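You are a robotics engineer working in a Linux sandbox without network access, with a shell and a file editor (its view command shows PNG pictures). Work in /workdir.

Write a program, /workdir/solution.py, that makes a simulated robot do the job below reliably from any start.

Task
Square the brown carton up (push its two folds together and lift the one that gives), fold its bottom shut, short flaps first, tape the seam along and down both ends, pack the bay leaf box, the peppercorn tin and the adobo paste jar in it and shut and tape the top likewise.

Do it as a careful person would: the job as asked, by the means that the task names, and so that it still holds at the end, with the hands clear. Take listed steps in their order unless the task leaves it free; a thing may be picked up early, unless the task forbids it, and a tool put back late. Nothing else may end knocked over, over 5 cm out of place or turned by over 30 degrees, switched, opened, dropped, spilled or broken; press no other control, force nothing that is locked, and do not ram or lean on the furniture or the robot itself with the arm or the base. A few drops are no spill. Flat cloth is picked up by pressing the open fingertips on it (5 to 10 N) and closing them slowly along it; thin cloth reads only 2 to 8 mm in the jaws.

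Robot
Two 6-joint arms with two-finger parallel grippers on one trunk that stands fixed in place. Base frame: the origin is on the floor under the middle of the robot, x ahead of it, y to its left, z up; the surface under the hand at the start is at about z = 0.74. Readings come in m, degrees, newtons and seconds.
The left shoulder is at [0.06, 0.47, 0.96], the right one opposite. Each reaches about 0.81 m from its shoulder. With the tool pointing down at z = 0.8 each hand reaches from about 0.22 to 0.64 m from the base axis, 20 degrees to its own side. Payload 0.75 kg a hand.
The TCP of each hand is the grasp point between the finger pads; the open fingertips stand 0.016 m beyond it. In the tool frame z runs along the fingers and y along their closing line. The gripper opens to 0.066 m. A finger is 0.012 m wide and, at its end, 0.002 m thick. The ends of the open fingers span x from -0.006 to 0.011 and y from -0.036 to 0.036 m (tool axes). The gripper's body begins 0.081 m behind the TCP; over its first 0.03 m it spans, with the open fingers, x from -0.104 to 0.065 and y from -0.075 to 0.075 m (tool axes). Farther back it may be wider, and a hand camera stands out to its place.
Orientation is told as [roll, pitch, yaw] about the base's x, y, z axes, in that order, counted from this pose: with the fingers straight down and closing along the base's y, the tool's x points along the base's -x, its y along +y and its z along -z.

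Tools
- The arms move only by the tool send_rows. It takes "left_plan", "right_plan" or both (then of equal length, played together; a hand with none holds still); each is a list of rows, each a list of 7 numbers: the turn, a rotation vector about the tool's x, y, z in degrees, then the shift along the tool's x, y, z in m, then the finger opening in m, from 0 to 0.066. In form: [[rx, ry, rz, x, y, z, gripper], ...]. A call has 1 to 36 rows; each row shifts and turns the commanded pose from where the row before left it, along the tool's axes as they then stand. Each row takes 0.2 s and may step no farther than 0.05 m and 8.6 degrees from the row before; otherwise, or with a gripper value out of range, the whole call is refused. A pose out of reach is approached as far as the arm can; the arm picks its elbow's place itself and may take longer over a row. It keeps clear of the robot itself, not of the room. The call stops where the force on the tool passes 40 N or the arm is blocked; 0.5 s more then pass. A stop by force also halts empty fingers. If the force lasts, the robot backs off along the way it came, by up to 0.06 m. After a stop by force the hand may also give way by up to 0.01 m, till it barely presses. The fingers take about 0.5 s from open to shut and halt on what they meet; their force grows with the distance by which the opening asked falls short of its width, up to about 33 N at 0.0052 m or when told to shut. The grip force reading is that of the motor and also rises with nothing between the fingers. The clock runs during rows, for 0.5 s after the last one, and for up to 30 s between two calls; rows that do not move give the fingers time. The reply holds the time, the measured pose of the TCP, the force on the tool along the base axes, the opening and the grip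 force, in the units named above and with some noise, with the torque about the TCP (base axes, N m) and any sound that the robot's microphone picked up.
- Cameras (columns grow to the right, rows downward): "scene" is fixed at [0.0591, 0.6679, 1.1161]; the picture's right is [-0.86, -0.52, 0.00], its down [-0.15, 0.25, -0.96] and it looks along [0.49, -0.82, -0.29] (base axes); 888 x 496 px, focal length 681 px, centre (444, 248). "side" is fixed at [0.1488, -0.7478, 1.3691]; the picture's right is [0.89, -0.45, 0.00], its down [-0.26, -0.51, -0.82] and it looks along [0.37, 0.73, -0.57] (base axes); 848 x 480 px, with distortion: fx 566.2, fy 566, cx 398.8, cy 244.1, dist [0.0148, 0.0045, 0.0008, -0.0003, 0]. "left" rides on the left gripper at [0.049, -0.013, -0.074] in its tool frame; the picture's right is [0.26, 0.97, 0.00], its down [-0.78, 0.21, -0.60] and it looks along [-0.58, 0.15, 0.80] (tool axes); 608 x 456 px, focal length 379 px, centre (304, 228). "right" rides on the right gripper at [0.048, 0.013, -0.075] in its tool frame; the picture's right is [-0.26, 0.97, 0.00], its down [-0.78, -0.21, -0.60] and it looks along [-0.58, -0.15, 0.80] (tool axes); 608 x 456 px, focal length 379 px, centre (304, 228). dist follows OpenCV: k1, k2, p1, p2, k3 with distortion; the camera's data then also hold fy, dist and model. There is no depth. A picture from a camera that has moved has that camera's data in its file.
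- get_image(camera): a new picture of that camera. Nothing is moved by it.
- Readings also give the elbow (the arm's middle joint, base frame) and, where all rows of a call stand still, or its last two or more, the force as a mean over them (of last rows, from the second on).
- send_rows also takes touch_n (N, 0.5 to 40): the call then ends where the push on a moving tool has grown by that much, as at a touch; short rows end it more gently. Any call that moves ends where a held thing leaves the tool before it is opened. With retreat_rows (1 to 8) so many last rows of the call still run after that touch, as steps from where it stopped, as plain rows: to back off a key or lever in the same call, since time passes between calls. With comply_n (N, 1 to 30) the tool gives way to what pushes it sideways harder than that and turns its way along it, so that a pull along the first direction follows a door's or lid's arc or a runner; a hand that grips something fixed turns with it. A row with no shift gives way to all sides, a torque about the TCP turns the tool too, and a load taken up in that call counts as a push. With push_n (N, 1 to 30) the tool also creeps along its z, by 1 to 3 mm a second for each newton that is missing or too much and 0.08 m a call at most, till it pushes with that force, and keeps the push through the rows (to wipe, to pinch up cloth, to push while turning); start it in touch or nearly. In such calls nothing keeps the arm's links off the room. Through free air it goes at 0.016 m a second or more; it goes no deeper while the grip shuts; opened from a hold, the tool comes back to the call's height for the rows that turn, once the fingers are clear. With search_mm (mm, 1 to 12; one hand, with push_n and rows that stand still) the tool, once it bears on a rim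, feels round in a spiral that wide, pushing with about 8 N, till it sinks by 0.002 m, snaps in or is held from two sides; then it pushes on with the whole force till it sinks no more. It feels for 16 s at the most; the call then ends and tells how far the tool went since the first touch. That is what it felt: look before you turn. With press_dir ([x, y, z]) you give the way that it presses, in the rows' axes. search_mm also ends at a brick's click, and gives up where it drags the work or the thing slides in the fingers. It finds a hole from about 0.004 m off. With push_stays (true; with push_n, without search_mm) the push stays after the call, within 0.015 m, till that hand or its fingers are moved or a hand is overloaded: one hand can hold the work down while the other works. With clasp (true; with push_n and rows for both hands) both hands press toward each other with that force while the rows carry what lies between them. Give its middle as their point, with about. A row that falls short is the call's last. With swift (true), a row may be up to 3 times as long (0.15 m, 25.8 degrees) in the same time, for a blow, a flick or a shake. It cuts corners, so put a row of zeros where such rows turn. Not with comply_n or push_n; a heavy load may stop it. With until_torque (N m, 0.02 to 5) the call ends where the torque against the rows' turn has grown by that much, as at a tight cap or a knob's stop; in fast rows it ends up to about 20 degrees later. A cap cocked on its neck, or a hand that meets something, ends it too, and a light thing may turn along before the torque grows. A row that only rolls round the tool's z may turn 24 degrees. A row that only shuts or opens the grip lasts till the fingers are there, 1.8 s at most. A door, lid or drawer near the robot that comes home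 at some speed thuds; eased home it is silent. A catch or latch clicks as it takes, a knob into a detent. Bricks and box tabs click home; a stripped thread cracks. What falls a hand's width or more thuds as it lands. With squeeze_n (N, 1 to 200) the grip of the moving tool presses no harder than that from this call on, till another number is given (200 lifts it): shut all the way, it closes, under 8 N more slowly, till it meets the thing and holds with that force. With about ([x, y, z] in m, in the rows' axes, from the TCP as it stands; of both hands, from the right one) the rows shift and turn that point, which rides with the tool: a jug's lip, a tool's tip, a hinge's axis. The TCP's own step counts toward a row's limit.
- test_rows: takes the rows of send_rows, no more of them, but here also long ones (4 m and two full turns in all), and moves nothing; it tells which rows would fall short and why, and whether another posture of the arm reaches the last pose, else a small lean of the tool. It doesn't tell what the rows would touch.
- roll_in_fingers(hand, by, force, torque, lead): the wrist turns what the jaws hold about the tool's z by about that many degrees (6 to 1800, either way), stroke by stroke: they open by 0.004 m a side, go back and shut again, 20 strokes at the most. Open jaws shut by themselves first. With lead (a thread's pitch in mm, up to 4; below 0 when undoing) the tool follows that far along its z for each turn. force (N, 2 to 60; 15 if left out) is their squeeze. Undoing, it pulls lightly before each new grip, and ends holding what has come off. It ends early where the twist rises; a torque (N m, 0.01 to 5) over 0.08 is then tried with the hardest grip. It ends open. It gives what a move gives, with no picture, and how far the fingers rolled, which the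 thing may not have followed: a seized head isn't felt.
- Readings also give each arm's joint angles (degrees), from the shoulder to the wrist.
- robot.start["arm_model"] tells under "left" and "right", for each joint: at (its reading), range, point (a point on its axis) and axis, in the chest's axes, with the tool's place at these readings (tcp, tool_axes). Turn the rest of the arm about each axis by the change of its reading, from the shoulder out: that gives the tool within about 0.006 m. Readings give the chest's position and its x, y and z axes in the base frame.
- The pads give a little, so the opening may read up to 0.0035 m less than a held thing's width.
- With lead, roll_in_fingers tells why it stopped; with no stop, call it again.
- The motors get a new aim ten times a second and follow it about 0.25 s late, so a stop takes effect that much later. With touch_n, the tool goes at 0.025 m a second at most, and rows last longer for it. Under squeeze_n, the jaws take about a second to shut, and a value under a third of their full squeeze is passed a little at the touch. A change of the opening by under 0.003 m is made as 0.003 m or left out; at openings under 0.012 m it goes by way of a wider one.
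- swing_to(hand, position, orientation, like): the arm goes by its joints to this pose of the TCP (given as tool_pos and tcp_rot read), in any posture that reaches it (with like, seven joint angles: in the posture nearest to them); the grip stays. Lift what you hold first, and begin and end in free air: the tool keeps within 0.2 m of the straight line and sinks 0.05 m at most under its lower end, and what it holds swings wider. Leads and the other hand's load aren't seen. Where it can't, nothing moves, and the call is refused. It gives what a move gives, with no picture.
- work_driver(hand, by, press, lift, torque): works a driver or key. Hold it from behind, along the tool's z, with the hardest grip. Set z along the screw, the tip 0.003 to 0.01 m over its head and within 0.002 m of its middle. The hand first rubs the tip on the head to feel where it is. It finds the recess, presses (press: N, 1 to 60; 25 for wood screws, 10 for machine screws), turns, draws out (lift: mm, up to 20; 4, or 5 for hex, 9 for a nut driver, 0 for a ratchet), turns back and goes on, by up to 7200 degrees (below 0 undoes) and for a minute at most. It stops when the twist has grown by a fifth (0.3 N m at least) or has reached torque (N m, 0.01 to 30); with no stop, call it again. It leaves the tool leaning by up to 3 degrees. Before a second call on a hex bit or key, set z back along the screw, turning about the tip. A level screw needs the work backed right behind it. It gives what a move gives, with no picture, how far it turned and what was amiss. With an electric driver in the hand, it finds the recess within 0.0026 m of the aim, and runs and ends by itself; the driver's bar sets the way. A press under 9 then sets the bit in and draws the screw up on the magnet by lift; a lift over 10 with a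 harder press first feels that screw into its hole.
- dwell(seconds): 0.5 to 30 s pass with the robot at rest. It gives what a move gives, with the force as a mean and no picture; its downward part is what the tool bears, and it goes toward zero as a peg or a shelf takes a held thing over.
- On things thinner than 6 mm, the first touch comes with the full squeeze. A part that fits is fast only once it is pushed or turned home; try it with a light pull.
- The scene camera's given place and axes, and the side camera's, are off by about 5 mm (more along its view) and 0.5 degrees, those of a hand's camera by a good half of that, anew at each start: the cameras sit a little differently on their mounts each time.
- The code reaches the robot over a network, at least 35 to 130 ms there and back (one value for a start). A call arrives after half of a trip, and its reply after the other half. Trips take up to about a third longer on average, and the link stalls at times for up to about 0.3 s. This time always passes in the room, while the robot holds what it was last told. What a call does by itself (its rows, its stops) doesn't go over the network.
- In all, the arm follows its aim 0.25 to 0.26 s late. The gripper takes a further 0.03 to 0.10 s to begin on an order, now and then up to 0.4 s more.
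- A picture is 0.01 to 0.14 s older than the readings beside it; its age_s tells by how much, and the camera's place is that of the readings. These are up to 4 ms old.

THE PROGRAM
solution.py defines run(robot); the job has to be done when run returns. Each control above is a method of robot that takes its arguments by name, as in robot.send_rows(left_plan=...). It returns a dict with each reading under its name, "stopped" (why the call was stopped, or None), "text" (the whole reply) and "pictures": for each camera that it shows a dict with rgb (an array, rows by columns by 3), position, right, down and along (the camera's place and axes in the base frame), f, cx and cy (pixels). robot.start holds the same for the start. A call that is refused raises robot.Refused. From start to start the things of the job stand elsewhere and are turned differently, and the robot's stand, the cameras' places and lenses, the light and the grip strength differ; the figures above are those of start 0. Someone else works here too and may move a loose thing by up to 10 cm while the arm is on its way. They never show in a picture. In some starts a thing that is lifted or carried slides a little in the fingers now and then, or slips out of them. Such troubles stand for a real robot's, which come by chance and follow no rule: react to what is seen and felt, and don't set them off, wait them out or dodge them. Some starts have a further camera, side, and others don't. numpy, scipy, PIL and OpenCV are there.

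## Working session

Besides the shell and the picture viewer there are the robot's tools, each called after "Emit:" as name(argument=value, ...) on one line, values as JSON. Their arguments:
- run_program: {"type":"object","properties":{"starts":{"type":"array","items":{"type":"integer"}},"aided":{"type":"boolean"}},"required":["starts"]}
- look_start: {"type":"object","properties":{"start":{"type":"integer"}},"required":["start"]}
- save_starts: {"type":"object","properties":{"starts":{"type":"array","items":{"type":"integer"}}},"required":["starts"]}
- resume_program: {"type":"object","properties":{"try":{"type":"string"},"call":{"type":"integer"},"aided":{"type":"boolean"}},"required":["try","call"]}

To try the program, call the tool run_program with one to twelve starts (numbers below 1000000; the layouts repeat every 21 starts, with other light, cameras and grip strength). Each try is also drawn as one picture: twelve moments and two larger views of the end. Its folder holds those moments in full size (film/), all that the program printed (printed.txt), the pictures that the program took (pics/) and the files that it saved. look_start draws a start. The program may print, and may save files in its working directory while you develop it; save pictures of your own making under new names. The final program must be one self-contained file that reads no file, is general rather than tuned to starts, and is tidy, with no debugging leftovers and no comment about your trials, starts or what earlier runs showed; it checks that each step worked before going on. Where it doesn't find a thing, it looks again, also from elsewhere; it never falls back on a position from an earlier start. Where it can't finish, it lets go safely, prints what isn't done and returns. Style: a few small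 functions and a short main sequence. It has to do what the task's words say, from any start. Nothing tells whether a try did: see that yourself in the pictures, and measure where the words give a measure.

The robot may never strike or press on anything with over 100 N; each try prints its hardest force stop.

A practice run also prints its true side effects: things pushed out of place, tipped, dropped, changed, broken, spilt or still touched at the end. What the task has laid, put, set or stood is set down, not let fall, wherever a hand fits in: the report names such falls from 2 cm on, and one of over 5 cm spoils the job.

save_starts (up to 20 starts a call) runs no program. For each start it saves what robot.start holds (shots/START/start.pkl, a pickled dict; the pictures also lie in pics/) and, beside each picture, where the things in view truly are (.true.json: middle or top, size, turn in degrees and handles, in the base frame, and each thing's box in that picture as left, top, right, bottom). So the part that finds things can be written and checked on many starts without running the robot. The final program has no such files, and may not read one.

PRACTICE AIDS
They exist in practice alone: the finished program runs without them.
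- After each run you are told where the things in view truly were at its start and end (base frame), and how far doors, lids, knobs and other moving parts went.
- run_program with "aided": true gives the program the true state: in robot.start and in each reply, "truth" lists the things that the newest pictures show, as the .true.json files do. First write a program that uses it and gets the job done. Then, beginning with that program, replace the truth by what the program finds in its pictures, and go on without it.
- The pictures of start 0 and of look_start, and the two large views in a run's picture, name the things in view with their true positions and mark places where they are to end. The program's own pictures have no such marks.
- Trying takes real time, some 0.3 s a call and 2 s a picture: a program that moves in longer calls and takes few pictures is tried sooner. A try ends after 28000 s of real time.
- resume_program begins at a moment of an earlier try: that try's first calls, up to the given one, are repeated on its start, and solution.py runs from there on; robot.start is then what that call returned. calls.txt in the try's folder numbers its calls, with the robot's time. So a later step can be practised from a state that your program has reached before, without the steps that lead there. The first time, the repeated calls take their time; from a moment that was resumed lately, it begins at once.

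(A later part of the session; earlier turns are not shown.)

```bash
cd /workdir && for e in e12 e13 e14 e15 e18 e19; do echo "=== $e"; cat dev/$e.py; done; cat tools/dry.py tools/lib.py tools/gunreach.py tools/plotlay.py
```

```text
=== e12
RESUME = ('032_start10', 'deep')
def main(rig, L, R, rim, S):
    pics('side'); rim, S = live(0.177); W = lambda a, b, z: rim + S @ V(a, b, z)
    up = lambda k, h: (k[0] + Z * h, *k[1:])
    def near(an, F=0, r=0.062):
        n = V(0, cosd(an), -sind(an)); tip = V(-0.005, -(0.0767 - r * sind(an)), r * cosd(an)) - n * 0.002
        Rt = pointing(-40, np.interp(an, (0, 40, 70), (66, 58, 54)))
        return W(*tip) - Rt @ V(0.002, 0, 0.016), Rt, 0, S @ n * F - Z * F * 0.3 * cosd(an)
    Rt = S @ frame(-Z * cosd(7) - Y * sind(7), -Y)
    k = lambda z, g, F=0: (W(0, 0.028, z) - Rt @ V(0.002, 0, 0.016), Rt, g, -Z * F)
    rig.move(left=L.line((L.goal[0] + V(-0.08, 0.03, 0.14),)))
    rig.move(left=L.swing(*up(near(-30), 0.12)[:3], EASY_WRIST))
    rig.move(left=L.line(near(-20)), right=R.line(k(0.12, 0.048), k(0.035, 0.048), k(0.012, 0.048))); rig.settle(L, R); show('above')
    rig.move(right=R.line(k(0.012, OPEN))); show('open')
    g = OPEN
    for z, F in ((8, 4), (4, 8), (0, 10), (-4, 11), (-8, 11), (-12, 10), (-16, 9), (-20, 8), (-24, 6), (-27, 5)):
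        if R.opening + 0.004 < g - 0.003: g = R.opening + 0.004
        rig.move(right=R.line(k(z / 1000, g, F), step=0.004)); show(f'z {z} g {g * 1000:.0f}')
    checkpoint('wedge', rim=rim, S=S)
    for top, F in ((0, 0), (5, 3), (10, 5), (15, 7), (20, 7), (27, 7), (35, 6), (43, 5), (52, 5), (61, 5), (70, 5)):
        rig.move(left=L.line(near(top, F), step=0.006)); show(f'long {top} {F}')
    pics('side')
    rig.move(left=L.line(*[near(a) for a in range(65, -1, -5)])); show('left off')
    rig.move(right=R.line(k(-0.02, 0.03), k(0.1, 0.03), step=0.01)); show('out')
    checkpoint('near', rim=rim, S=S)
=== e13
RESUME = ('036_start10', 'wedge')
def main(rig, L, R, rim, S):
    pics('side'); rim, S = live(0.177); W = lambda a, b, z: rim + S @ V(a, b, z)
    up = lambda k, h: (k[0] + Z * h, *k[1:])
    def near(an, F=0, r=0.063):
        n = V(0, cosd(an), -sind(an)); tip = V(-0.005, -(0.0767 - r * sind(an)), r * cosd(an)) - n * 0.002
        Rt = pointing(-40, np.interp(an, (0, 40, 70), (68, 60, 54)))
        return W(*tip) - Rt @ V(0.002, 0, 0.016), Rt, 0, S @ n * F
    for top, F in ((0, 0), (5, 3), (10, 6), (15, 8.5), (20, 9), (25, 9), (30, 8), (36, 7), (43, 6), (52, 5), (61, 5), (70, 5)):
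        rig.move(left=L.line(near(top, F), step=0.006)); show(f'long {top} {F}')
    pics('side')
    rig.move(left=L.line(*[near(a) for a in range(65, -1, -5)])); show('left off')
    rig.move(right=R.line((R.goal[0] + Z * 0.006, None, 0.03, NONE), (R.goal[0] + Z * 0.12,), step=0.01)); show('out')
    checkpoint('near', rim=rim, S=S)
=== e14
RESUME = ('037_start10', 'near')
def main(rig, L, R, rim, S):
    pics('side'); rim, S = live(0.177); W = lambda a, b, z: rim + S @ V(a, b, z)
    def brace(gap=0, F=0):
        Rt = pointing(-40, 68)
        return W(0.01, -0.0775 - gap, -0.012) - Rt @ V(0.002, 0, 0.016), Rt, 0, S @ Y * F
    far = lambda an, F=0, D=0, g=0.03: pad(W(0.015, 0.0757, 0), -S[:, 1], -S[:, 0], an, F, D, np.interp(an, (50, 80), (0, -12)), g, np.interp(an, (50, 90), (0.064, 0.052)))
    def near(an, F=0, D=0):
        r = np.interp(an, (40, 90), (0.062, 0.047)); Rt = S.T @ pointing(-85, 48)
        tip = V(-0.085, -0.0757 + r * sind(an) - 0.002 * cosd(an), r * cosd(an) + 0.002 * sind(an))
        return W(*tip) - S @ Rt @ V(0.007, -np.sign(Rt[1, 1]) * 0.033, 0.016), S @ Rt, OPEN, S @ V(0, cosd(an), -sind(an)) * F - Z * D
    rig.move(left=L.line(brace(0.02)), right=R.line(up(far(-10), 0.04)))
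    rig.move(right=R.line(far(-10))); rig.settle(L, R); show('ready')
    rig.move(left=L.line(brace(), step=0.007), right=R.line(far(0), step=0.007))
    for top, F, D in ((5, 3, 1), (10, 5.5, 2.5), (15, 7.5, 4), (22, 6.5, 3.5), (30, 5.5, 2.5), (40, 5, 1.5), (50, 5, 1), (60, 5, 1), (70, 5, 1), (80, 5.5, 1), (90, 6, 2)):
        rig.move(left=L.line(brace(0, F * cosd(top)), step=0.006), right=R.line(far(top, F, D), step=0.006)); show(f'far {top} {F}')
    rig.move(right=R.line(far(90, 6, 2, 0), step=0.005)); show('closed')
    if not DRY and SPY.truth['back bottom flap']['now'] < 80: return
    rim, S = live(0.177)
    rig.move(left=L.line(brace(0.03), (brace(0.03)[0] + V(0, 0.12, 0.12),)))
    rig.move(left=L.swing(near(25)[0] + V(0, 0.06, 0.08), near(25)[1], OPEN, EASY_WRIST))
    rig.move(left=L.line(up(near(25), 0.03), near(28))); rig.settle(L); show('left ready')
    for top, F, D in ((38, 1, 0), (48, 2.5, 0), (58, 3.5, 0), (68, 4.5, 0), (78, 5.5, 0), (90, 6, 2), (90, 6, 8)):
        rig.move(left=L.line(near(top, F, D), step=0.006)); show(f'near {top} {F}')
    rig.move(right=R.line((R.goal[0], None, None, NONE), (R.goal[0] + Z * 0.1,), step=0.01)); show('out')
    pics('side'); rim, S = live(0.177)
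    checkpoint('held', rim=rim, S=S)
=== e15
RESUME = ('041_start10', 'held')
def main(rig, L, R, rim, S):
    pics('side'); rim, S = live(0.177, (0.424, -0.163, -108)); W = lambda a, b, z: rim + S @ V(a, b, z)
    Rt = S @ frame(-Z, -Y); k = lambda z, F=0: (W(0.06, 0.022, z) - Rt @ V(0.002, 0, 0.016), Rt, 0, -Z * F)
    rig.move(right=R.line(k(0.05), k(0.002, 9), step=0.015)); show('press')
    rim1, S1 = V(0.40, -0.225, rim[2]), turn(Z, -78); w = rotvec(S1 @ S.T)
    def carried(pose, t, share, F):
        p, A, g, f = pose; T = spin(w * t); tip = p + A[:, 2] * 0.016; A1 = spin(w * t * share) @ A
        return rim + (rim1 - rim) * t + T @ (tip - rim) - A1[:, 2] * 0.016, A1, g, -Z * F
    l0, r0 = L.pose, R.pose
    for part in np.linspace(0, 1, 19)[1:].reshape(3, 6):
        rig.move(left=[carried(l0, t, 0.5, 13) for t in part], right=[carried(r0, t, 1, 9) for t in part]); show('drag')
    rig.move(right=R.line((R.goal[0], None, None, NONE), (R.goal[0] + Z * 0.1,), step=0.015)); show('off')
    pics('side'); rim, S = live(0.177, (0.40, -0.225, -78)); say(rim, S[:, 0], S.T @ (L.at[0] + L.at[1][:, 2] * 0.016 - rim))
    G0 = turn(Z, -9); g0 = V(0.456, -0.462, 0.769); Rg = G0 @ DOWN; p = g0 + G0 @ GRASP
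    rig.move(right=R.line((R.goal[0] + V(0, -0.15, 0),), (p + Z * 0.12, Rg, 0.045), (p + Z * 0.04,))); rig.settle(R)
    rig.move(right=R.line((p,), step=0.012)); rig.settle(R); rig.move(right=R.line((None, None, 0), (None,), (None,))); show('shut', 1)
    tip = p + G0 @ V(0.19, 0, 0)
    R.load = (0.25, NONE)
    rig.move(right=[(tip + G0 @ V(-0.19 * cosd(a), 0, 0.19 * sind(a)), Rg, 0, NONE) for a in range(4, 41, 4)]); R.load = (0.48, V(-0.055, 0.015, 0.04))
    rig.move(right=R.line((R.goal[0] + Z * 0.1,), step=0.015)); pics('side'); show('lifted', 1); gun_in_hand(R)
    checkpoint('gun', rim=rim, S=S)
=== e18
RESUME = ('043_start10', 'wall')
def main(rig, L, R, rim, S):
    T = Taper(rig, rim, S); k, rep, s = T.k, T.rep, T.s
    for phi, F in ((-92, 4), (-92, 7), (-92, 10), (-80, 13)):
        rig.move(right=R.line(k(0.145, -0.045, phi), step=0.02)); rig.settle(R); T.see()
        rig.move(right=R.line(k(0.132, -0.045, phi), k(0.1255, -0.045, phi, s * F), step=0.005)); rep(f'press {phi} {F}')
        rig.move(right=R.line(k(0.1255, -0.018, phi, s * F + Z), step=0.004)); rep('up')
        rig.move(right=R.line(k(0.145, -0.018, phi), step=0.006))
    rig.move(right=R.line(k(0.145, 0.03, -95), k(0.105, 0.03, -95), step=0.02)); rig.settle(R); T.see()
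    checkpoint('over', rim=rim, S=S)
    for a, F in ((0.085, 2), (0.06, 4), (0.035, 6), (0.01, 9)):
        rig.move(right=R.line(k(a + 0.02, 0.014, -95, -Z * F), k(a, 0.014, -95, s - Z * F), step=0.005)); rep(f'top {a} {F}')
=== e19
RESUME = ('046_start10', 'over')
def main(rig, L, R, rim, S):
    T = Taper(rig, rim, S); k, rep, s = T.k, T.rep, T.s; W = lambda a, b, z: rim + S @ V(a, b, z)
    rig.move(right=R.line(k(0.105, 0.014, -92, -Z * 6), k(0.02, 0.014, -92, s - Z * 6), step=0.008)); rep('half')
    A = pointing(-32, 60, ROLL); tip = V(0.002, 0.033 * np.sign(A[2, 1]), 0.016); l = lambda a, b, z, F=0: (W(a, b, z) - A @ tip, A, OPEN, -Z * F)
    rig.move(left=L.line((L.at[0], None, None, NONE), (L.at[0] + Z * 0.02 + s * 0.02,), (L.at[0] + Z * 0.03 + s * 0.1,), step=0.02)); rep('left off')
    rig.move(left=L.swing(*l(-0.2, -0.09, 0.03)[:3], np.radians([-60, 0, 100, 90, 35, -30]))); rig.move(left=L.line(l(-0.13, -0.09, 0.025), l(-0.06, -0.075, 0.02), l(-0.06, -0.055, 0.015), step=0.02)); rig.settle(L)
    L.lever = tip; rig.move(left=L.line(l(-0.06, -0.055, 0.002, 14), step=0.005)); rep('left on'); pics('scene')
    checkpoint('half', rim=rim, S=S)
    rig.move(right=R.line(k(-0.108, 0.014, -100, s - Z * 6), step=0.008)); rep('end'); pics('scene')
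    for phi in (-100,):
        rig.move(right=R.line(k(-0.125, 0.012, phi, -Z * 2), k(-0.135, 0, phi), k(-0.132, -0.012, phi), k(-0.1255, -0.012, phi, -s * 7), step=0.006)); rep('wall')
        rig.move(right=R.line(k(-0.1255, -0.04, phi, -s * 7 - Z), step=0.005)); rep('down'); pics('scene')
        rig.move(right=R.line(k(-0.137, -0.04, phi), k(-0.137, 0.02, phi), step=0.01)); rep('off'); pics('scene')
ROLL = 90
# kinematic dry run of solution.py with a fake robot: catches errors and unreachable poses
import sys,os,pickle,json,glob,types
import numpy as np
start=int(sys.argv[1]); os.makedirs(f'/tmp/dry_start{start}',exist_ok=True); os.chdir(f'/tmp/dry_start{start}')
G={}; exec(compile(open('/workdir/solution.py').read(),'solution.py','exec'),G); globals().update({k:v for k,v in G.items() if k[0]!='_'})
T={}
for f in glob.glob(f'/workdir/shots/{start%21}/pics/*.true.json'):
    for t in json.load(open(f))['things']: T[t['name']]=t
try: T.update(json.load(open(f'/workdir/layouts/{start%21}.json')))
except Exception: pass
i=T['brown carton inside']; c=V(*i['top'][:2],TABLE)+turn(Z,i['yaw'])@V(0,0.0447,0)
T.setdefault('brown carton',dict(name='brown carton',centre=list(c),yaw=i['yaw']))
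g=c+turn(Z,i['yaw'])@V(.26,0,0)-Y*.14; T.setdefault('red tape gun',dict(name='red tape gun',centre=[g[0],g[1],.769],yaw=0,tilt=0,handles=[[g[0]-.093,g[1]-.02,.769]]))
T['brown carton left wall']['now']=50
class Fake:
    Refused=Exception
    def __init__(s): s.start=pickle.load(open(f'/workdir/shots/{start%21}/start.pkl','rb')); s.start['truth']=[] if RESUME else list(T.values()); s.t=0
    def rep(s):
        r=dict(s.start,stopped=None,text='',t=s.t,pictures={})
        for a in (G['SPY'].rig.left,G['SPY'].rig.right):
            p,R=forward(a.side,a.target); h=a.side
            r[h+'_tool_pos']=p; r[h+'_tcp_rot']=Rotation.from_matrix(R@DOWN).as_euler('xyz',degrees=True); r[h+'_joint angles']=np.insert(np.degrees(a.target*JOINT_SIGNS[h]),2,0); r[h+'_opening']=a.grip
        return r
    def send_rows(s,**kw): s.t+=0.5+0.2*len(kw.get('left_plan') or kw['right_plan']); return s.rep()
    def swing_to(s,**kw): return s.rep()
    def dwell(s,seconds): return s.rep()
    def get_image(s,camera): return dict(pictures={camera:s.start['pictures'][camera]},text='',stopped=None)
def cal(rig):
    rig.move(left=park(rig.left)); view_from(rig, rig.right, (0.3, -.24, 1.17), V(.42,-.24,TABLE), 90)
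    for arm in (rig.right, rig.left):
        for eye, roll in CALIBRATION_VIEWS[arm.side]: view_from(rig, arm, eye, c+0.07*turn(Z,i['yaw'])@X, roll)
        rig.move(**{arm.side: park(arm)})
    return c,i['yaw'],np.zeros(1)
G['calibrate']=cal
G['DRY']=True
if len(sys.argv)>2:
    old=Rig.move
    def move(rig,left=None,right=None,**o):
        for a,path in ((rig.left,left),(rig.right,right)):
            if not path: continue
            q=a.target+a.errors[:6]; Q=[q]; W=[]
            for k in path:
                q1=inverse(a.side,k[0],k[1],q)
                if q1 is None: print('   unreachable',a.side,k[0],'span',np.linalg.norm(k[0]-k[1][:,2]*HAND-SHOULDER[a.side]).round(3)); break
                q=q1; Q.append(q); W.append(k[0]-k[1][:,2]*HAND)
            Q=np.degrees(Q); W=np.array(W).reshape(-1,3)
            if len(W): print(G['SPY'].n,sys._getframe(1).f_lineno,a.side[0],'span %.3f'%np.linalg.norm(W-SHOULDER[a.side],axis=1).max(),'wx %.2f wz %.2f'%(W[:,0].min(),W[:,2].min()),' '.join(f'{x:.0f}>{y:.0f}' for x,y in zip(Q[0,2:],Q[-1,2:])),'min|j5| %.0f'%np.abs(Q[:,4]).min(),'jump %.0f'%np.abs(np.diff(Q,axis=0)).max())
        return old(rig,left,right,**o)
    Rig.move=move
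G['run'](Fake()); print(start,open('log.txt').read().strip().split('\n')[-1][:150], G['SPY'].rep['t'])
import sys, pickle, json, glob, time
sys.path.insert(0,'/workdir/tools')
for _f in sorted(glob.glob('/workdir/src/[a-x]_*.py')): exec(compile(open(_f).read(),_f,'exec'))
np.set_printoptions(precision=4, suppress=True, linewidth=170)
from montage import montage
def layout(s):
    T={}
    for f in glob.glob(f'/workdir/shots/{s}/pics/*.true.json'):
        for t in json.load(open(f))['things']: T[t['name'].replace('brown carton ','')]=t
    i=T['inside']; B=turn(Z,i['yaw']); c=V(*i['top'][:2],TABLE)+B@V(0,0.0447,0)
    return T,c,i['yaw']
def rectify(view,o,ea,eb,ra,rb,res,grid=0.01,gamma=0.7):
    a=np.arange(ra[0],ra[1],res); b=np.arange(rb[1],rb[0],-res); A,B=np.meshgrid(a,b)
    u=view.pixels(o+A[...,None]*ea+B[...,None]*eb).astype(np.float32)
    im=cv2.remap(view.rgb,u[...,0],u[...,1],cv2.INTER_CUBIC); im=(255*(np.clip(im,0,255)/255.)**gamma).astype(np.uint8)
    if grid:
        ov=im.copy()
        for k in range(int(np.ceil(ra[0]/grid)),int(ra[1]/grid)+1):
            x=int(round((k*grid-ra[0])/res)); cv2.line(ov,(x,0),(x,len(b)),(0,255,255) if k%5==0 else (0,90,255),1)
        for k in range(int(np.ceil(rb[0]/grid)),int(rb[1]/grid)+1):
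            y=int(round((rb[1]-k*grid)/res)); cv2.line(ov,(0,y),(len(a),y),(0,255,255) if k%5==0 else (0,90,255),1)
        im=cv2.addWeighted(im,0.7,ov,0.3,0)
        for k in range(int(np.ceil(ra[0]/grid/5)),int(ra[1]/grid/5)+1): cv2.putText(im,str(int(round(k*5000*grid))),(int((k*5*grid-ra[0])/res),12),0,0.45,(255,255,0))
        for k in range(int(np.ceil(rb[0]/grid/5)),int(rb[1]/grid/5)+1): cv2.putText(im,str(int(round(k*5000*grid))),(0,int((rb[1]-k*5*grid)/res)),0,0.45,(255,255,0))
    return im
def loadpic(f):
    p=json.load(open(f.replace('.png','.json'))); p={k:np.array(v) if isinstance(v,list) else v for k,v in p.items()}; p['rgb']=cv2.imread(f)[...,::-1].copy(); return p
class FakeArm:
    def __init__(s,side,pic,errors,opening=OPEN,near=None):
        s.side=side; s.errors=errors; s.opening=opening; place,axes=mount(side)
        R=np.column_stack([pic['right'],pic['down'],pic['along']])@axes.T; U,_,W=np.linalg.svd(R); R=U@W
        s.reading=near if near is not None else inverse(side,pic['position']-R@place,R)
exec(open('/workdir/src/a_geo.py').read())
np.set_printoptions(precision=3, suppress=True, linewidth=170)
ROLLER = V(0.141, -0.0505, 0)
def hand(p, s, phi, lean=40, gx=-0.05):
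    Q = frame(np.cross(Z, s), s * cosd(phi) + Z * sind(phi)); Rg = frame(X * sind(lean) - Z * cosd(lean), -X)
    return p + Q @ (V(gx, -0.02, 0) - ROLLER), Q @ Rg
def raw(side, p, R, s):
    global JOINT_MIN, JOINT_MAX
    a, b = JOINT_MIN, JOINT_MAX; JOINT_MIN, JOINT_MAX = a * 0 - 9, b * 0 + 9
    q = inverse(side, p, R, V(0, 0, 1.5, 0, s * 30, 0)); JOINT_MIN, JOINT_MAX = a, b
    return q
if __name__ == '__main__':
  import sys
  for C, yaw, top in eval(sys.argv[1]):
        u = turn(Z, yaw) @ X; s = -u; print(C, yaw, top)
        for a, z, phi in eval(sys.argv[2]):
            p, R = hand(V(*C, TABLE + top + z) + u * a, s, phi); w = p - R[:, 2] * HAND; q = raw('right', p, R, 1)
            print('   ', a, phi, 'wrist', w, 'span %.3f' % np.linalg.norm(w - SHOULDER['right']), None if q is None else np.degrees(q).round())
exec(open('/workdir/tools/lib.py').read())
def things(s):
    T,c,yaw=layout(s)
    for f in glob.glob('/workdir/runs/*/log.pkl'):
        if int(f.split('start')[1].split('/')[0].split('_')[0])%21==s:
            try: L=pickle.load(open(f,'rb'))
            except Exception: continue
            if isinstance(L,list) and L and isinstance(L[0],dict) and 'rep' in L[0]:
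                for e in L[:30]:
                    for t in e['rep'].get('truth',[]): T.setdefault(t['name'].replace('brown carton ',''),t)
    return T,c,yaw
if __name__=='__main__':
  ims=[]
  for s in range(21):
    T,c,yaw=things(s); im=np.full((215,400,3),255,np.uint8); k=300
    P=lambda p:(int(200-(p[1]+0.1)*k),int(215-(p[0]-0.1)*k))
    def box(c,yaw,a,b,col):
        B=turn(Z,yaw); cv2.polylines(im,[np.array([P(V(*c[:2],0)+B@V(i*a/2,j*b/2,0)) for i,j in((1,1),(1,-1),(-1,-1),(-1,1))])],True,col,1)
    for x in (.2,.3,.4,.5,.6,.7): cv2.line(im,P((x,1)),P((x,-1)),(225,225,225))
    for y in np.arange(-.7,.6,.1): cv2.line(im,P((0,y)),P((1,y)),(225,225,225) if abs(y)>.01 else (120,120,120))
    box(c+turn(Z,yaw)@V(.075,0,0),yaw,.37,.254,(0,90,160)); box(c,yaw,.22,.101,(0,90,160))
    for n,t in T.items():
        if 'centre' in t and 'size' in t and not n.endswith(('flap','wall','carton','inside')):
            box(t['centre'],t['yaw'],*t['size'][:2],(0,0,255) if 'gun' in n else (200,0,200) if 'tray' in n else (0,0,0))
    for y in (.47,-.47): cv2.circle(im,P((.06,y)),int(.59*k),(0,180,0))
    cv2.putText(im,str(s),(3,15),0,.55,(0,0,0)); cv2.rectangle(im,(0,0),(399,214),(0,0,0)); ims.append(im)
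    print(s,[n for n in T if not n.endswith(('flap','wall','carton','inside')) and n not in('bay leaf box','peppercorn tin','adobo paste jar','pink tray','leaflet','red tape gun')], [n for n in ('pink tray','leaflet','red tape gun') if n not in T])
  ims+= [ims[0]*0+255]*3
  cv2.imwrite('/workdir/view/a.png',np.vstack([np.hstack(ims[i:i+4]) for i in range(0,24,4)]))
```

View /workdir/start0/pics/000_scene.png

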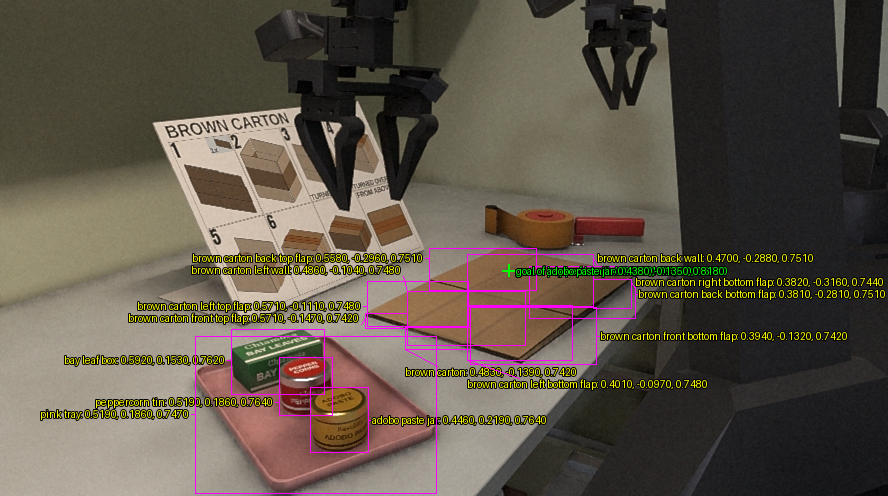

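```bash
cd /workdir && ls runs | tr '\n' ' '; echo; for r in 016 017 029 032; do echo == $r; sed -e 's/ o0//g' runs/${r}_start10/log.txt | grep -v pics | cut -c1-150; done
```

```text
002_start1 003_start6 004_start10 004_start18 004_start6 005_start6 006_start6 008_start10 008_start16 008_start18 008_start20 008_start26 008_start27 008_start31 008_start48 008_start5 008_start52 008_start6 008_start8 009_start10 010_start10 011_start10 012_start10 013_start10 014_start10 015_start10 016_start10 017_start10 018_start10 019_start10 020_start10 021_start10 022_start10 023_start10 024_start10 025_start10 026_start10 027_start10 028_start10 029_start10 030_start10 031_start10 032_start10 033_start10 034_start10 035_start10 036_start10 037_start10 038_start10 039_start10 040_start10 041_start10 042_start10 043_start10 044_start10 045_start10 046_start10 047_start10 048_start10 
== 016
[34] down t=71 l:e-0/-0/2 F-10/10/10 r:e-0/1/-0 F3/-1/3 o66 w 2.0 b 0/-0/0/0 t 0/-0/0/0 423/-38/742 -91/0
[36] in t=74 l:e-1/-4/2 F-2/18/2 r:e0/4/0 F-4/-15/0 o66 w 2.1 b 0/-0/0/0 t 0/-0/0/0 425/-31/742 -91/0
[37] arc 8 t=75 l:e-1/-5/2 F-2/17/3 r:e-1/4/0 F-1/-13/-7 o66 w 10.4 b 0/-0/0/0 t 0/-0/0/0 423/-32/743 -91/0
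[38] arc 16 t=76 l:e-1/-5/2 F-2/14/4 r:e-2/2/-1 F-1/-10/-7 o66 w 15.0 b 0/-0/0/0 t 0/-0/0/0 423/-32/744 -91/1
[39] arc 30 t=78 l:e-1/-5/2 F-0/9/4 r:e-1/0/-1 F-0/-7/-6 o66 w 30.0 b 0/-0/0/0 t 0/-0/0/0 423/-32/743 -91/0
[40] arc 45 t=80 l:e-0/-5/2 F5/0/2 r:e1/-6/-1 F-1/-6/-4 o66 w 43.2 b 0/-0/0/0 t 0/-0/0/0 424/-33/743 -91/1
[41] arc 60 t=81 l:e-0/-5/2 F5/1/5 r:e2/-7/1 F-10/-12/7 o66 w 58.2 b 0/-0/0/0 t 0/-0/0/0 424/-33/744 -90/1
[42] arc 75 t=83 l:e0/-4/2 F1/3/8 r:e4/-6/3 F-8/-10/8 o66 w 74.0 b 0/-0/0/0 t 0/-0/0/0 425/-32/744 -90/1
[43] arc 84 t=84 l:e0/-4/2 F1/2/8 r:e3/-3/5 F-5/-8/8 o66 w 84.6 b 0/-0/0/0 t 0/-0/0/0 425/-32/745 -90/1
[44] press t=85 l:e0/-4/2 F3/1/6 r:e4/0/9 F-6/-9/33 o65 w 86.0 b 0/-0/0/0 t 0/-0/0/0 425/-32/745 -90/2
[47] left gone t=88 l:e0/-0/-2 F9/-3/-6 r:e4/1/9 F-7/-9/32 o65 w 84.5 b 0/-0/0/0 t 0/-0/0/0 425/-31/742 -90/0
CHECKPOINT press 47
[48] to 100 t=89 l:e-1/-0/-2 F8/-2/-5 r:e3/2/8 F-7/-6/24 o64 w 101.4 b 0/-0/0/0 t 0/-0/0/0 425/-31/742 -90/0
[49] to 115 t=91 l:e-1/-0/-1 F8/-2/-4 r:e-4/3/-6 F-4/-2/6 o65 w 126.8 b 0/-0/0/0 t 0/-0/0/0 421/-55/742 -91/0
[50] to 130 t=92 l:e-1/-0/-1 F7/-2/-4 r:e9/-11/1 F-10/-14/11 o66 w 135.0 b 0/-0/0/0 t 0/-0/0/0 427/-53/742 -91/0
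[51] back 120 t=93 l:e-1/-0/-1 F7/-1/-4 r:e-3/-3/-7 F12/14/1 o66 w 130.9 b 0/-0/0/0 t 0/-0/0/0 424/-58/742 -91/0
[52] back 110 t=95 l:e-1/-0/-1 F6/-2/-4 r:e-3/1/-5 F11/12/1 o66 w 123.1 b 0/-0/0/0 t 0/-0/0/0 424/-61/742 -91/0
[53] back 100 t=96 l:e-1/-0/-1 F5/-1/-4 r:e-4/3/-1 F10/12/3 o66 w 113.3 b 0/-0/0/0 t 0/-0/0/0 424/-61/742 -91/0
[54] back 90 t=98 l:e-1/-0/-1 F6/-2/-4 r:e-4/6/5 F10/10/7 o66 w 104.1 b 0/-0/0/0 t 0/-0/0/0 424/-61/742 -91/0
[55] free t=100 l:e-1/-0/-1 F5/-1/-3 r:e-2/-2/-2 F-0/0/-6 o66 w 80.7 b 0/-0/0/0 t 0/-0/0/0 424/-61/742 -91/0
[56] later t=120 l:e-1/-0/-1 F5/-1/-3 r:e-2/-2/-2 F-0/0/-6 o66 w 80.7 b 0/-0/0/0 t 0/-0/0/0 424/-61/742 -91/0
CHECKPOINT sq 59
== 017
[48] to 96 t=89 l:e-1/-0/-2 F7/-2/-5 r:e3/0/7 F-5/-6/16 o65 w 96.4 b 0/-0/0/0 t 0/-0/0/0 425/-31/742 -90/0
[49] to 108 t=91 l:e-1/-0/-2 F8/-2/-5 r:e2/2/6 F-5/-4/11 o65 w 109.2 b 0/-0/0/0 t 0/-0/0/0 425/-31/742 -90/0
[50] to 120 t=92 l:e-1/-0/-1 F8/-2/-4 r:e-3/2/-1 F-8/-6/4 o66 w 125.9 b 0/-0/0/0 t 0/-0/0/0 422/-42/742 -90/0
[51] to 132 t=94 l:e-1/-0/-1 F7/-2/-5 r:e1/-4/2 F-12/-14/8 o66 w 135.0 b -0/-0/0/0 t -0/-0/0/0 423/-42/742 -91/0
[52] to 144 t=95 l:e-1/-0/-1 F7/-2/-5 r:e12/-5/26 F-14/-19/23 o66 w 135.0 b -0/-0/0/0 t -0/-0/0/0 435/-21/742 -90/0
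    call 53 stopped in row 4 (right hand): the force on the tool passed its limit at 40 N (the readings are from after the stop); the commanded pose i
[53] to 150 t=96 l:e-2/0/-1 F-0/0/-0 r:e0/0/0 F-2/-3/-1 o66 w 135.0 b -0/-0/0/0 t -0/-0/0/0 439/-12/742 -90/0
[55] back 135 t=98 l:e-1/0/-1 F0/0/-0 r:e-1/2/11 F13/16/1 o66 w 130.5 b -0/-0/0/0 t -0/-0/0/0 433/-20/742 -91/0
[56] back 120 t=100 l:e-1/0/-1 F1/0/0 r:e1/1/5 F12/14/-0 o66 w 117.3 b -0/-0/0/0 t -0/-0/0/0 433/-24/742 -90/0
[57] back 110 t=101 l:e-1/0/-1 F0/0/-0 r:e1/-0/4 F14/12/0 o66 w 107.1 b -0/-0/0/0 t -0/-0/0/0 433/-24/742 -90/0
[58] back 100 t=102 l:e-1/0/-1 F0/0/-0 r:e-0/-0/4 F12/12/-1 o66 w 97.2 b -0/-0/0/0 t -0/-0/0/0 433/-24/742 -90/0
[59] back 95 t=103 l:e-1/0/-1 F0/0/-1 r:e1/-1/4 F12/11/-0 o66 w 92.1 b -0/-0/0/0 t -0/-0/0/0 432/-24/742 -90/0
[60] back 90 t=104 l:e-1/0/-1 F0/0/-1 r:e-0/-0/4 F13/11/-2 o66 w 87.2 b -0/-0/0/0 t -0/-0/0/0 432/-24/742 -90/0
[61] free t=106 l:e-1/0/-1 F0/1/0 r:e-1/-1/3 F1/1/-6 o66 w 86.6 b -0/-0/0/0 t -0/-0/0/0 432/-24/742 -90/0
[62] later t=127 l:e-1/0/-1 F0/1/0 r:e-1/-1/3 F1/1/-6 o66 w 86.6 b -0/-0/0/0 t -0/-0/0/0 432/-24/742 -90/0
CHECKPOINT sq 65
== 029
    ['brown carton', 'back wall', 'left wall', 'right wall'] [ 0.432 -0.024  0.742] [ 0.432 -0.033  0.895] [0.433 0.083 0.819] [ 0.432 -0.14   0.818]
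[72] beside t=140 l:e0/-0/1 F-1/1/-7 r:e0/1/-1 F-6/-2/6 o60 w 86.6 b -0/-0/0/0 t -0/-0/0/0 432/-24/742 -90/0
[74] clasp t=142 l:e3/-0/0 F-7/14/5 r:e1/1/-2 F-5/-11/4 o60 w 89.8 b -0/-0/0/0 t -0/-0/0/0 434/-31/742 -91/0
[75] turn t=144 l:e-0/0/-2 F8/4/-7 r:e-3/2/-2 F8/-5/-9 o60 w 89.6 b -0/-0/0/0 t -0/-0/0/0 431/-31/824 -91/1
[76] turn t=147 l:e0/0/-1 F-7/14/2 r:e-3/2/-1 F6/-4/-10 o60 w 89.8 b -0/-0/0/0 t -0/-0/0/0 366/-76/851 -98/45
[77] turn t=149 l:e1/-1/-0 F-10/15/3 r:e-2/1/-3 F5/-6/-8 o60 w 90.3 b -0/-0/0/0 t -0/-0/0/0 342/-122/919 -105/90
[78] down t=151 l:e1/-2/3 F-8/18/4 r:e1/-0/1 F-9/-9/7 o60 w 88.6 b -0/-0/0/0 t -0/-0/0/0 344/-122/869 -104/90
[81] free t=154 l:e1/-0/0 F14/-10/-9 r:e-4/0/-4 F6/0/-9 o60 w 88.6 b -0/-0/0/0 t -0/-0/0/0 345/-122/866 -105/90
    ['brown carton', 'back wall', 'left wall', 'right wall'] [ 0.345 -0.122  0.866] [ 0.493 -0.165  0.866] [ 0.448 -0.035  0.866] [ 0.39  -0.252  0.86
CHECKPOINT inv 82
== 032
[85] ready t=159 l:e0/-0/-0 F11/-8/-6 r:e-1/-0/-1 F8/-2/-5 o50 w 88.6 b -0/-0/0/0 t -0/-0/0/0 345/-122/866 -105/90
[89] short 5 F=2.1 t=163 l:e1/-1/2 F-5/6/2 r:e1/-1/-1 F-2/-2/-4 o50 w 88.0 b 5/4/0/0 t -0/-0/0/0 345/-126/866 -104/90
[92] short 10 F=3.8 t=165 l:e1/-1/-1 F1/3/-6 r:e1/-1/-1 F1/-4/-5 o50 w 88.1 b 9/10/0/0 t -0/-0/0/0 344/-126/867 -104/90
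[95] short 15 F=5.4 t=167 l:e1/-0/-1 F8/-1/-5 r:e1/-1/-2 F2/-5/-5 o50 w 88.8 b 13/16/0/0 t -0/-0/0/0 344/-127/867 -104/90
[96] short 20 F=5.4 t=168 l:e1/-0/0 F3/4/-3 r:e-1/0/-3 F-2/-4/-5 o50 w 88.7 b 19/21/0/0 t 0/-0/0/0 343/-127/866 -104/90
[97] short 25 F=5.4 t=169 l:e2/0/-0 F4/4/-3 r:e-0/-1/-3 F-1/-5/-5 o50 w 88.7 b 23/26/0/0 t 0/-0/0/0 343/-127/866 -104/90
[98] short 30 F=5.4 t=170 l:e2/-0/-1 F2/2/-4 r:e-0/-1/-3 F-1/-5/-3 o50 w 88.7 b 29/31/0/0 t 0/-0/0/0 343/-127/866 -104/90
[99] short 36 F=5.4 t=171 l:e3/2/1 F-4/9/-1 r:e-0/-1/-3 F0/-3/-2 o50 w 88.8 b 33/38/0/0 t 0/-0/0/0 343/-127/866 -104/90
[100] short 42 F=5.4 t=172 l:e2/-1/-1 F-7/12/3 r:e-1/-1/-3 F-8/-7/2 o50 w 89.1 b 42/44/0/0 t 0/-0/1/-0 343/-127/866 -105/90
[103] short 50 F=0.1 t=175 l:e2/0/-2 F4/-5/-2 r:e0/-1/-4 F-5/-3/-1 o50 w 89.1 b 52/54/0/0 t 0/-0/0/0 344/-128/866 -105/90
[106] short 58 F=2.7 t=177 l:e6/1/2 F-5/8/5 r:e1/-2/-2 F-4/-5/4 o50 w 89.7 b 56/60/0/0 t 0/-0/1/2 346/-129/866 -105/90
[109] short 66 F=1.1 t=180 l:e7/1/3 F-7/11/0 r:e1/-2/-3 F-8/-5/1 o50 w 90.1 b 65/69/0/0 t 0/-0/1/1 346/-129/866 -105/90
[112] short 74 F=3.1 t=182 l:e11/2/9 F-6/10/9 r:e2/-3/-3 F-2/-3/6 o50 w 90.7 b 67/77/0/0 t 0/-0/-0/3 348/-131/866 -105/90
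[115] short 82 F=6.1 t=185 l:e13/3/16 F-6/11/18 r:e2/-3/-7 F1/-1/5 o50 w 91.4 b 68/93/1/0 t 0/-0/-1/3 349/-132/866 -106/90
[118] short 90 F=4.1 t=188 l:e12/4/10 F6/-2/16 r:e2/-4/-4 F0/-1/13 o50 w 91.7 b 86/98/2/0 t 0/-0/-0/2 348/-133/866 -106/90
[122] short 90 F=2.1 t=190 l:e12/5/9 F-5/8/10 r:e1/-4/-4 F-0/-2/9 o50 w 91.7 b 86/99/2/0 t 0/-0/0/2 347/-133/866 -106/90
[126] short 84 F=0.0 t=193 l:e8/4/4 F9/-8/2 r:e-1/-2/-4 F1/0/-2 o50 w 91.7 b 85/91/2/0 t 0/-0/2/0 345/-132/866 -106/90
[127] short 78 F=0.0 t=193 l:e7/4/6 F3/-1/-4 r:e-1/-1/-2 F0/-0/-5 o50 w 91.3 b 74/82/1/0 t 0/-0/2/0 345/-132/866 -106/90
[128] short 70 F=0.0 t=194 l:e5/3/5 F1/-1/-5 r:e0/-0/-2 F10/6/1 o50 w 89.7 b 65/74/1/0 t 0/-0/2/0 344/-131/866 -106/90
[129] short 62 F=0.0 t=195 l:e4/1/4 F3/-3/-5 r:e0/0/-2 F11/6/1 o50 w 89.5 b 57/67/1/0 t 0/-0/2/0 344/-132/866 -105/90
[130] short 54 F=0.0 t=196 l:e4/0/4 F11/-14/-1 r:e0/1/-2 F10/5/0 o50 w 89.4 b 49/60/1/0 t 0/-0/2/0 344/-132/866 -105/90
[133] short 46 F=0.0 t=199 l:e1/-1/4 F3/-4/-4 r:e-1/0/-2 F9/5/-1 o50 w 89.4 b 49/57/1/0 t 0/-0/2/0 344/-132/866 -105/90
[136] short 38 F=0.0 t=202 l:e2/1/2 F10/-11/-2 r:e-2/0/-0 F8/3/-2 o50 w 89.4 b 49/57/1/0 t 0/-0/2/0 344/-132/866 -105/90
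[139] short 30 F=0.0 t=204 l:e1/1/1 F10/-10/-3 r:e-2/1/1 F3/1/1 o50 w 89.4 b 49/57/1/0 t 0/-0/2/0 344/-132/866 -105/90
[140] back t=206 l:e-0/-0/-2 F9/-7/-3 r:e-2/0/-1 F3/2/4 o50 w 89.4 b 49/57/1/0 t 0/-0/2/0 344/-132/866 -105/90
CHECKPOINT short 142
[145] deep 1 100 t=216 l:e-0/0/1 F7/-4/-4 r:e0/2/1 F2/2/8 w 89.2 b 49/98/1/0 t 0/-0/2/0 343/-132/866 -105/90
[146] back t=219 l:e-0/0/2 F5/-3/-4 r:e-0/-1/-2 F0/1/-6 w 88.5 b 49/57/1/0 t 0/-0/2/0 343/-130/866 -105/90
[147] deep 1 115 t=222 l:e-1/0/2 F5/-3/-5 r:e1/1/4 F3/1/15 w 88.5 b 49/111/1/0 t 0/-0/1/0 343/-130/866 -105/90
[148] back t=226 l:e-1/0/3 F4/-4/-3 r:e-1/-1/-3 F-0/0/-6 w 88.2 b 49/60/2/0 t 0/-0/1/0 342/-131/866 -105/90
[149] deep 1 130 t=229 l:e-1/0/3 F4/-3/-3 r:e5/2/13 F4/0/28 w 88.2 b 49/112/2/0 t 0/-0/0/2 344/-131/866 -105/90
[150] back t=233 l:e-1/0/4 F4/-2/-3 r:e0/-1/-3 F0/0/-6 w 87.8 b 49/62/1/0 t 0/-0/1/1 341/-134/866 -107/90
[152] deep -1 125 t=238 l:e-1/0/4 F3/-2/-2 r:e1/3/5 F3/2/10 w 87.6 b 118/62/-0/-0 t 0/-0/1/1 342/-132/866 -107/90
[153] back t=241 l:e-1/0/5 F2/-2/-3 r:e0/-1/-5 F1/1/-6 w 87.4 b 60/62/-0/-0 t 0/-0/1/1 343/-131/866 -107/90
[155] later t=267 l:e-1/0/5 F2/-2/-3 r:e0/-1/-5 F1/1/-6 w 87.4 b 60/62/-0/-0 t 0/-0/1/1 343/-131/866 -107/90
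CHECKPOINT deep 155
```

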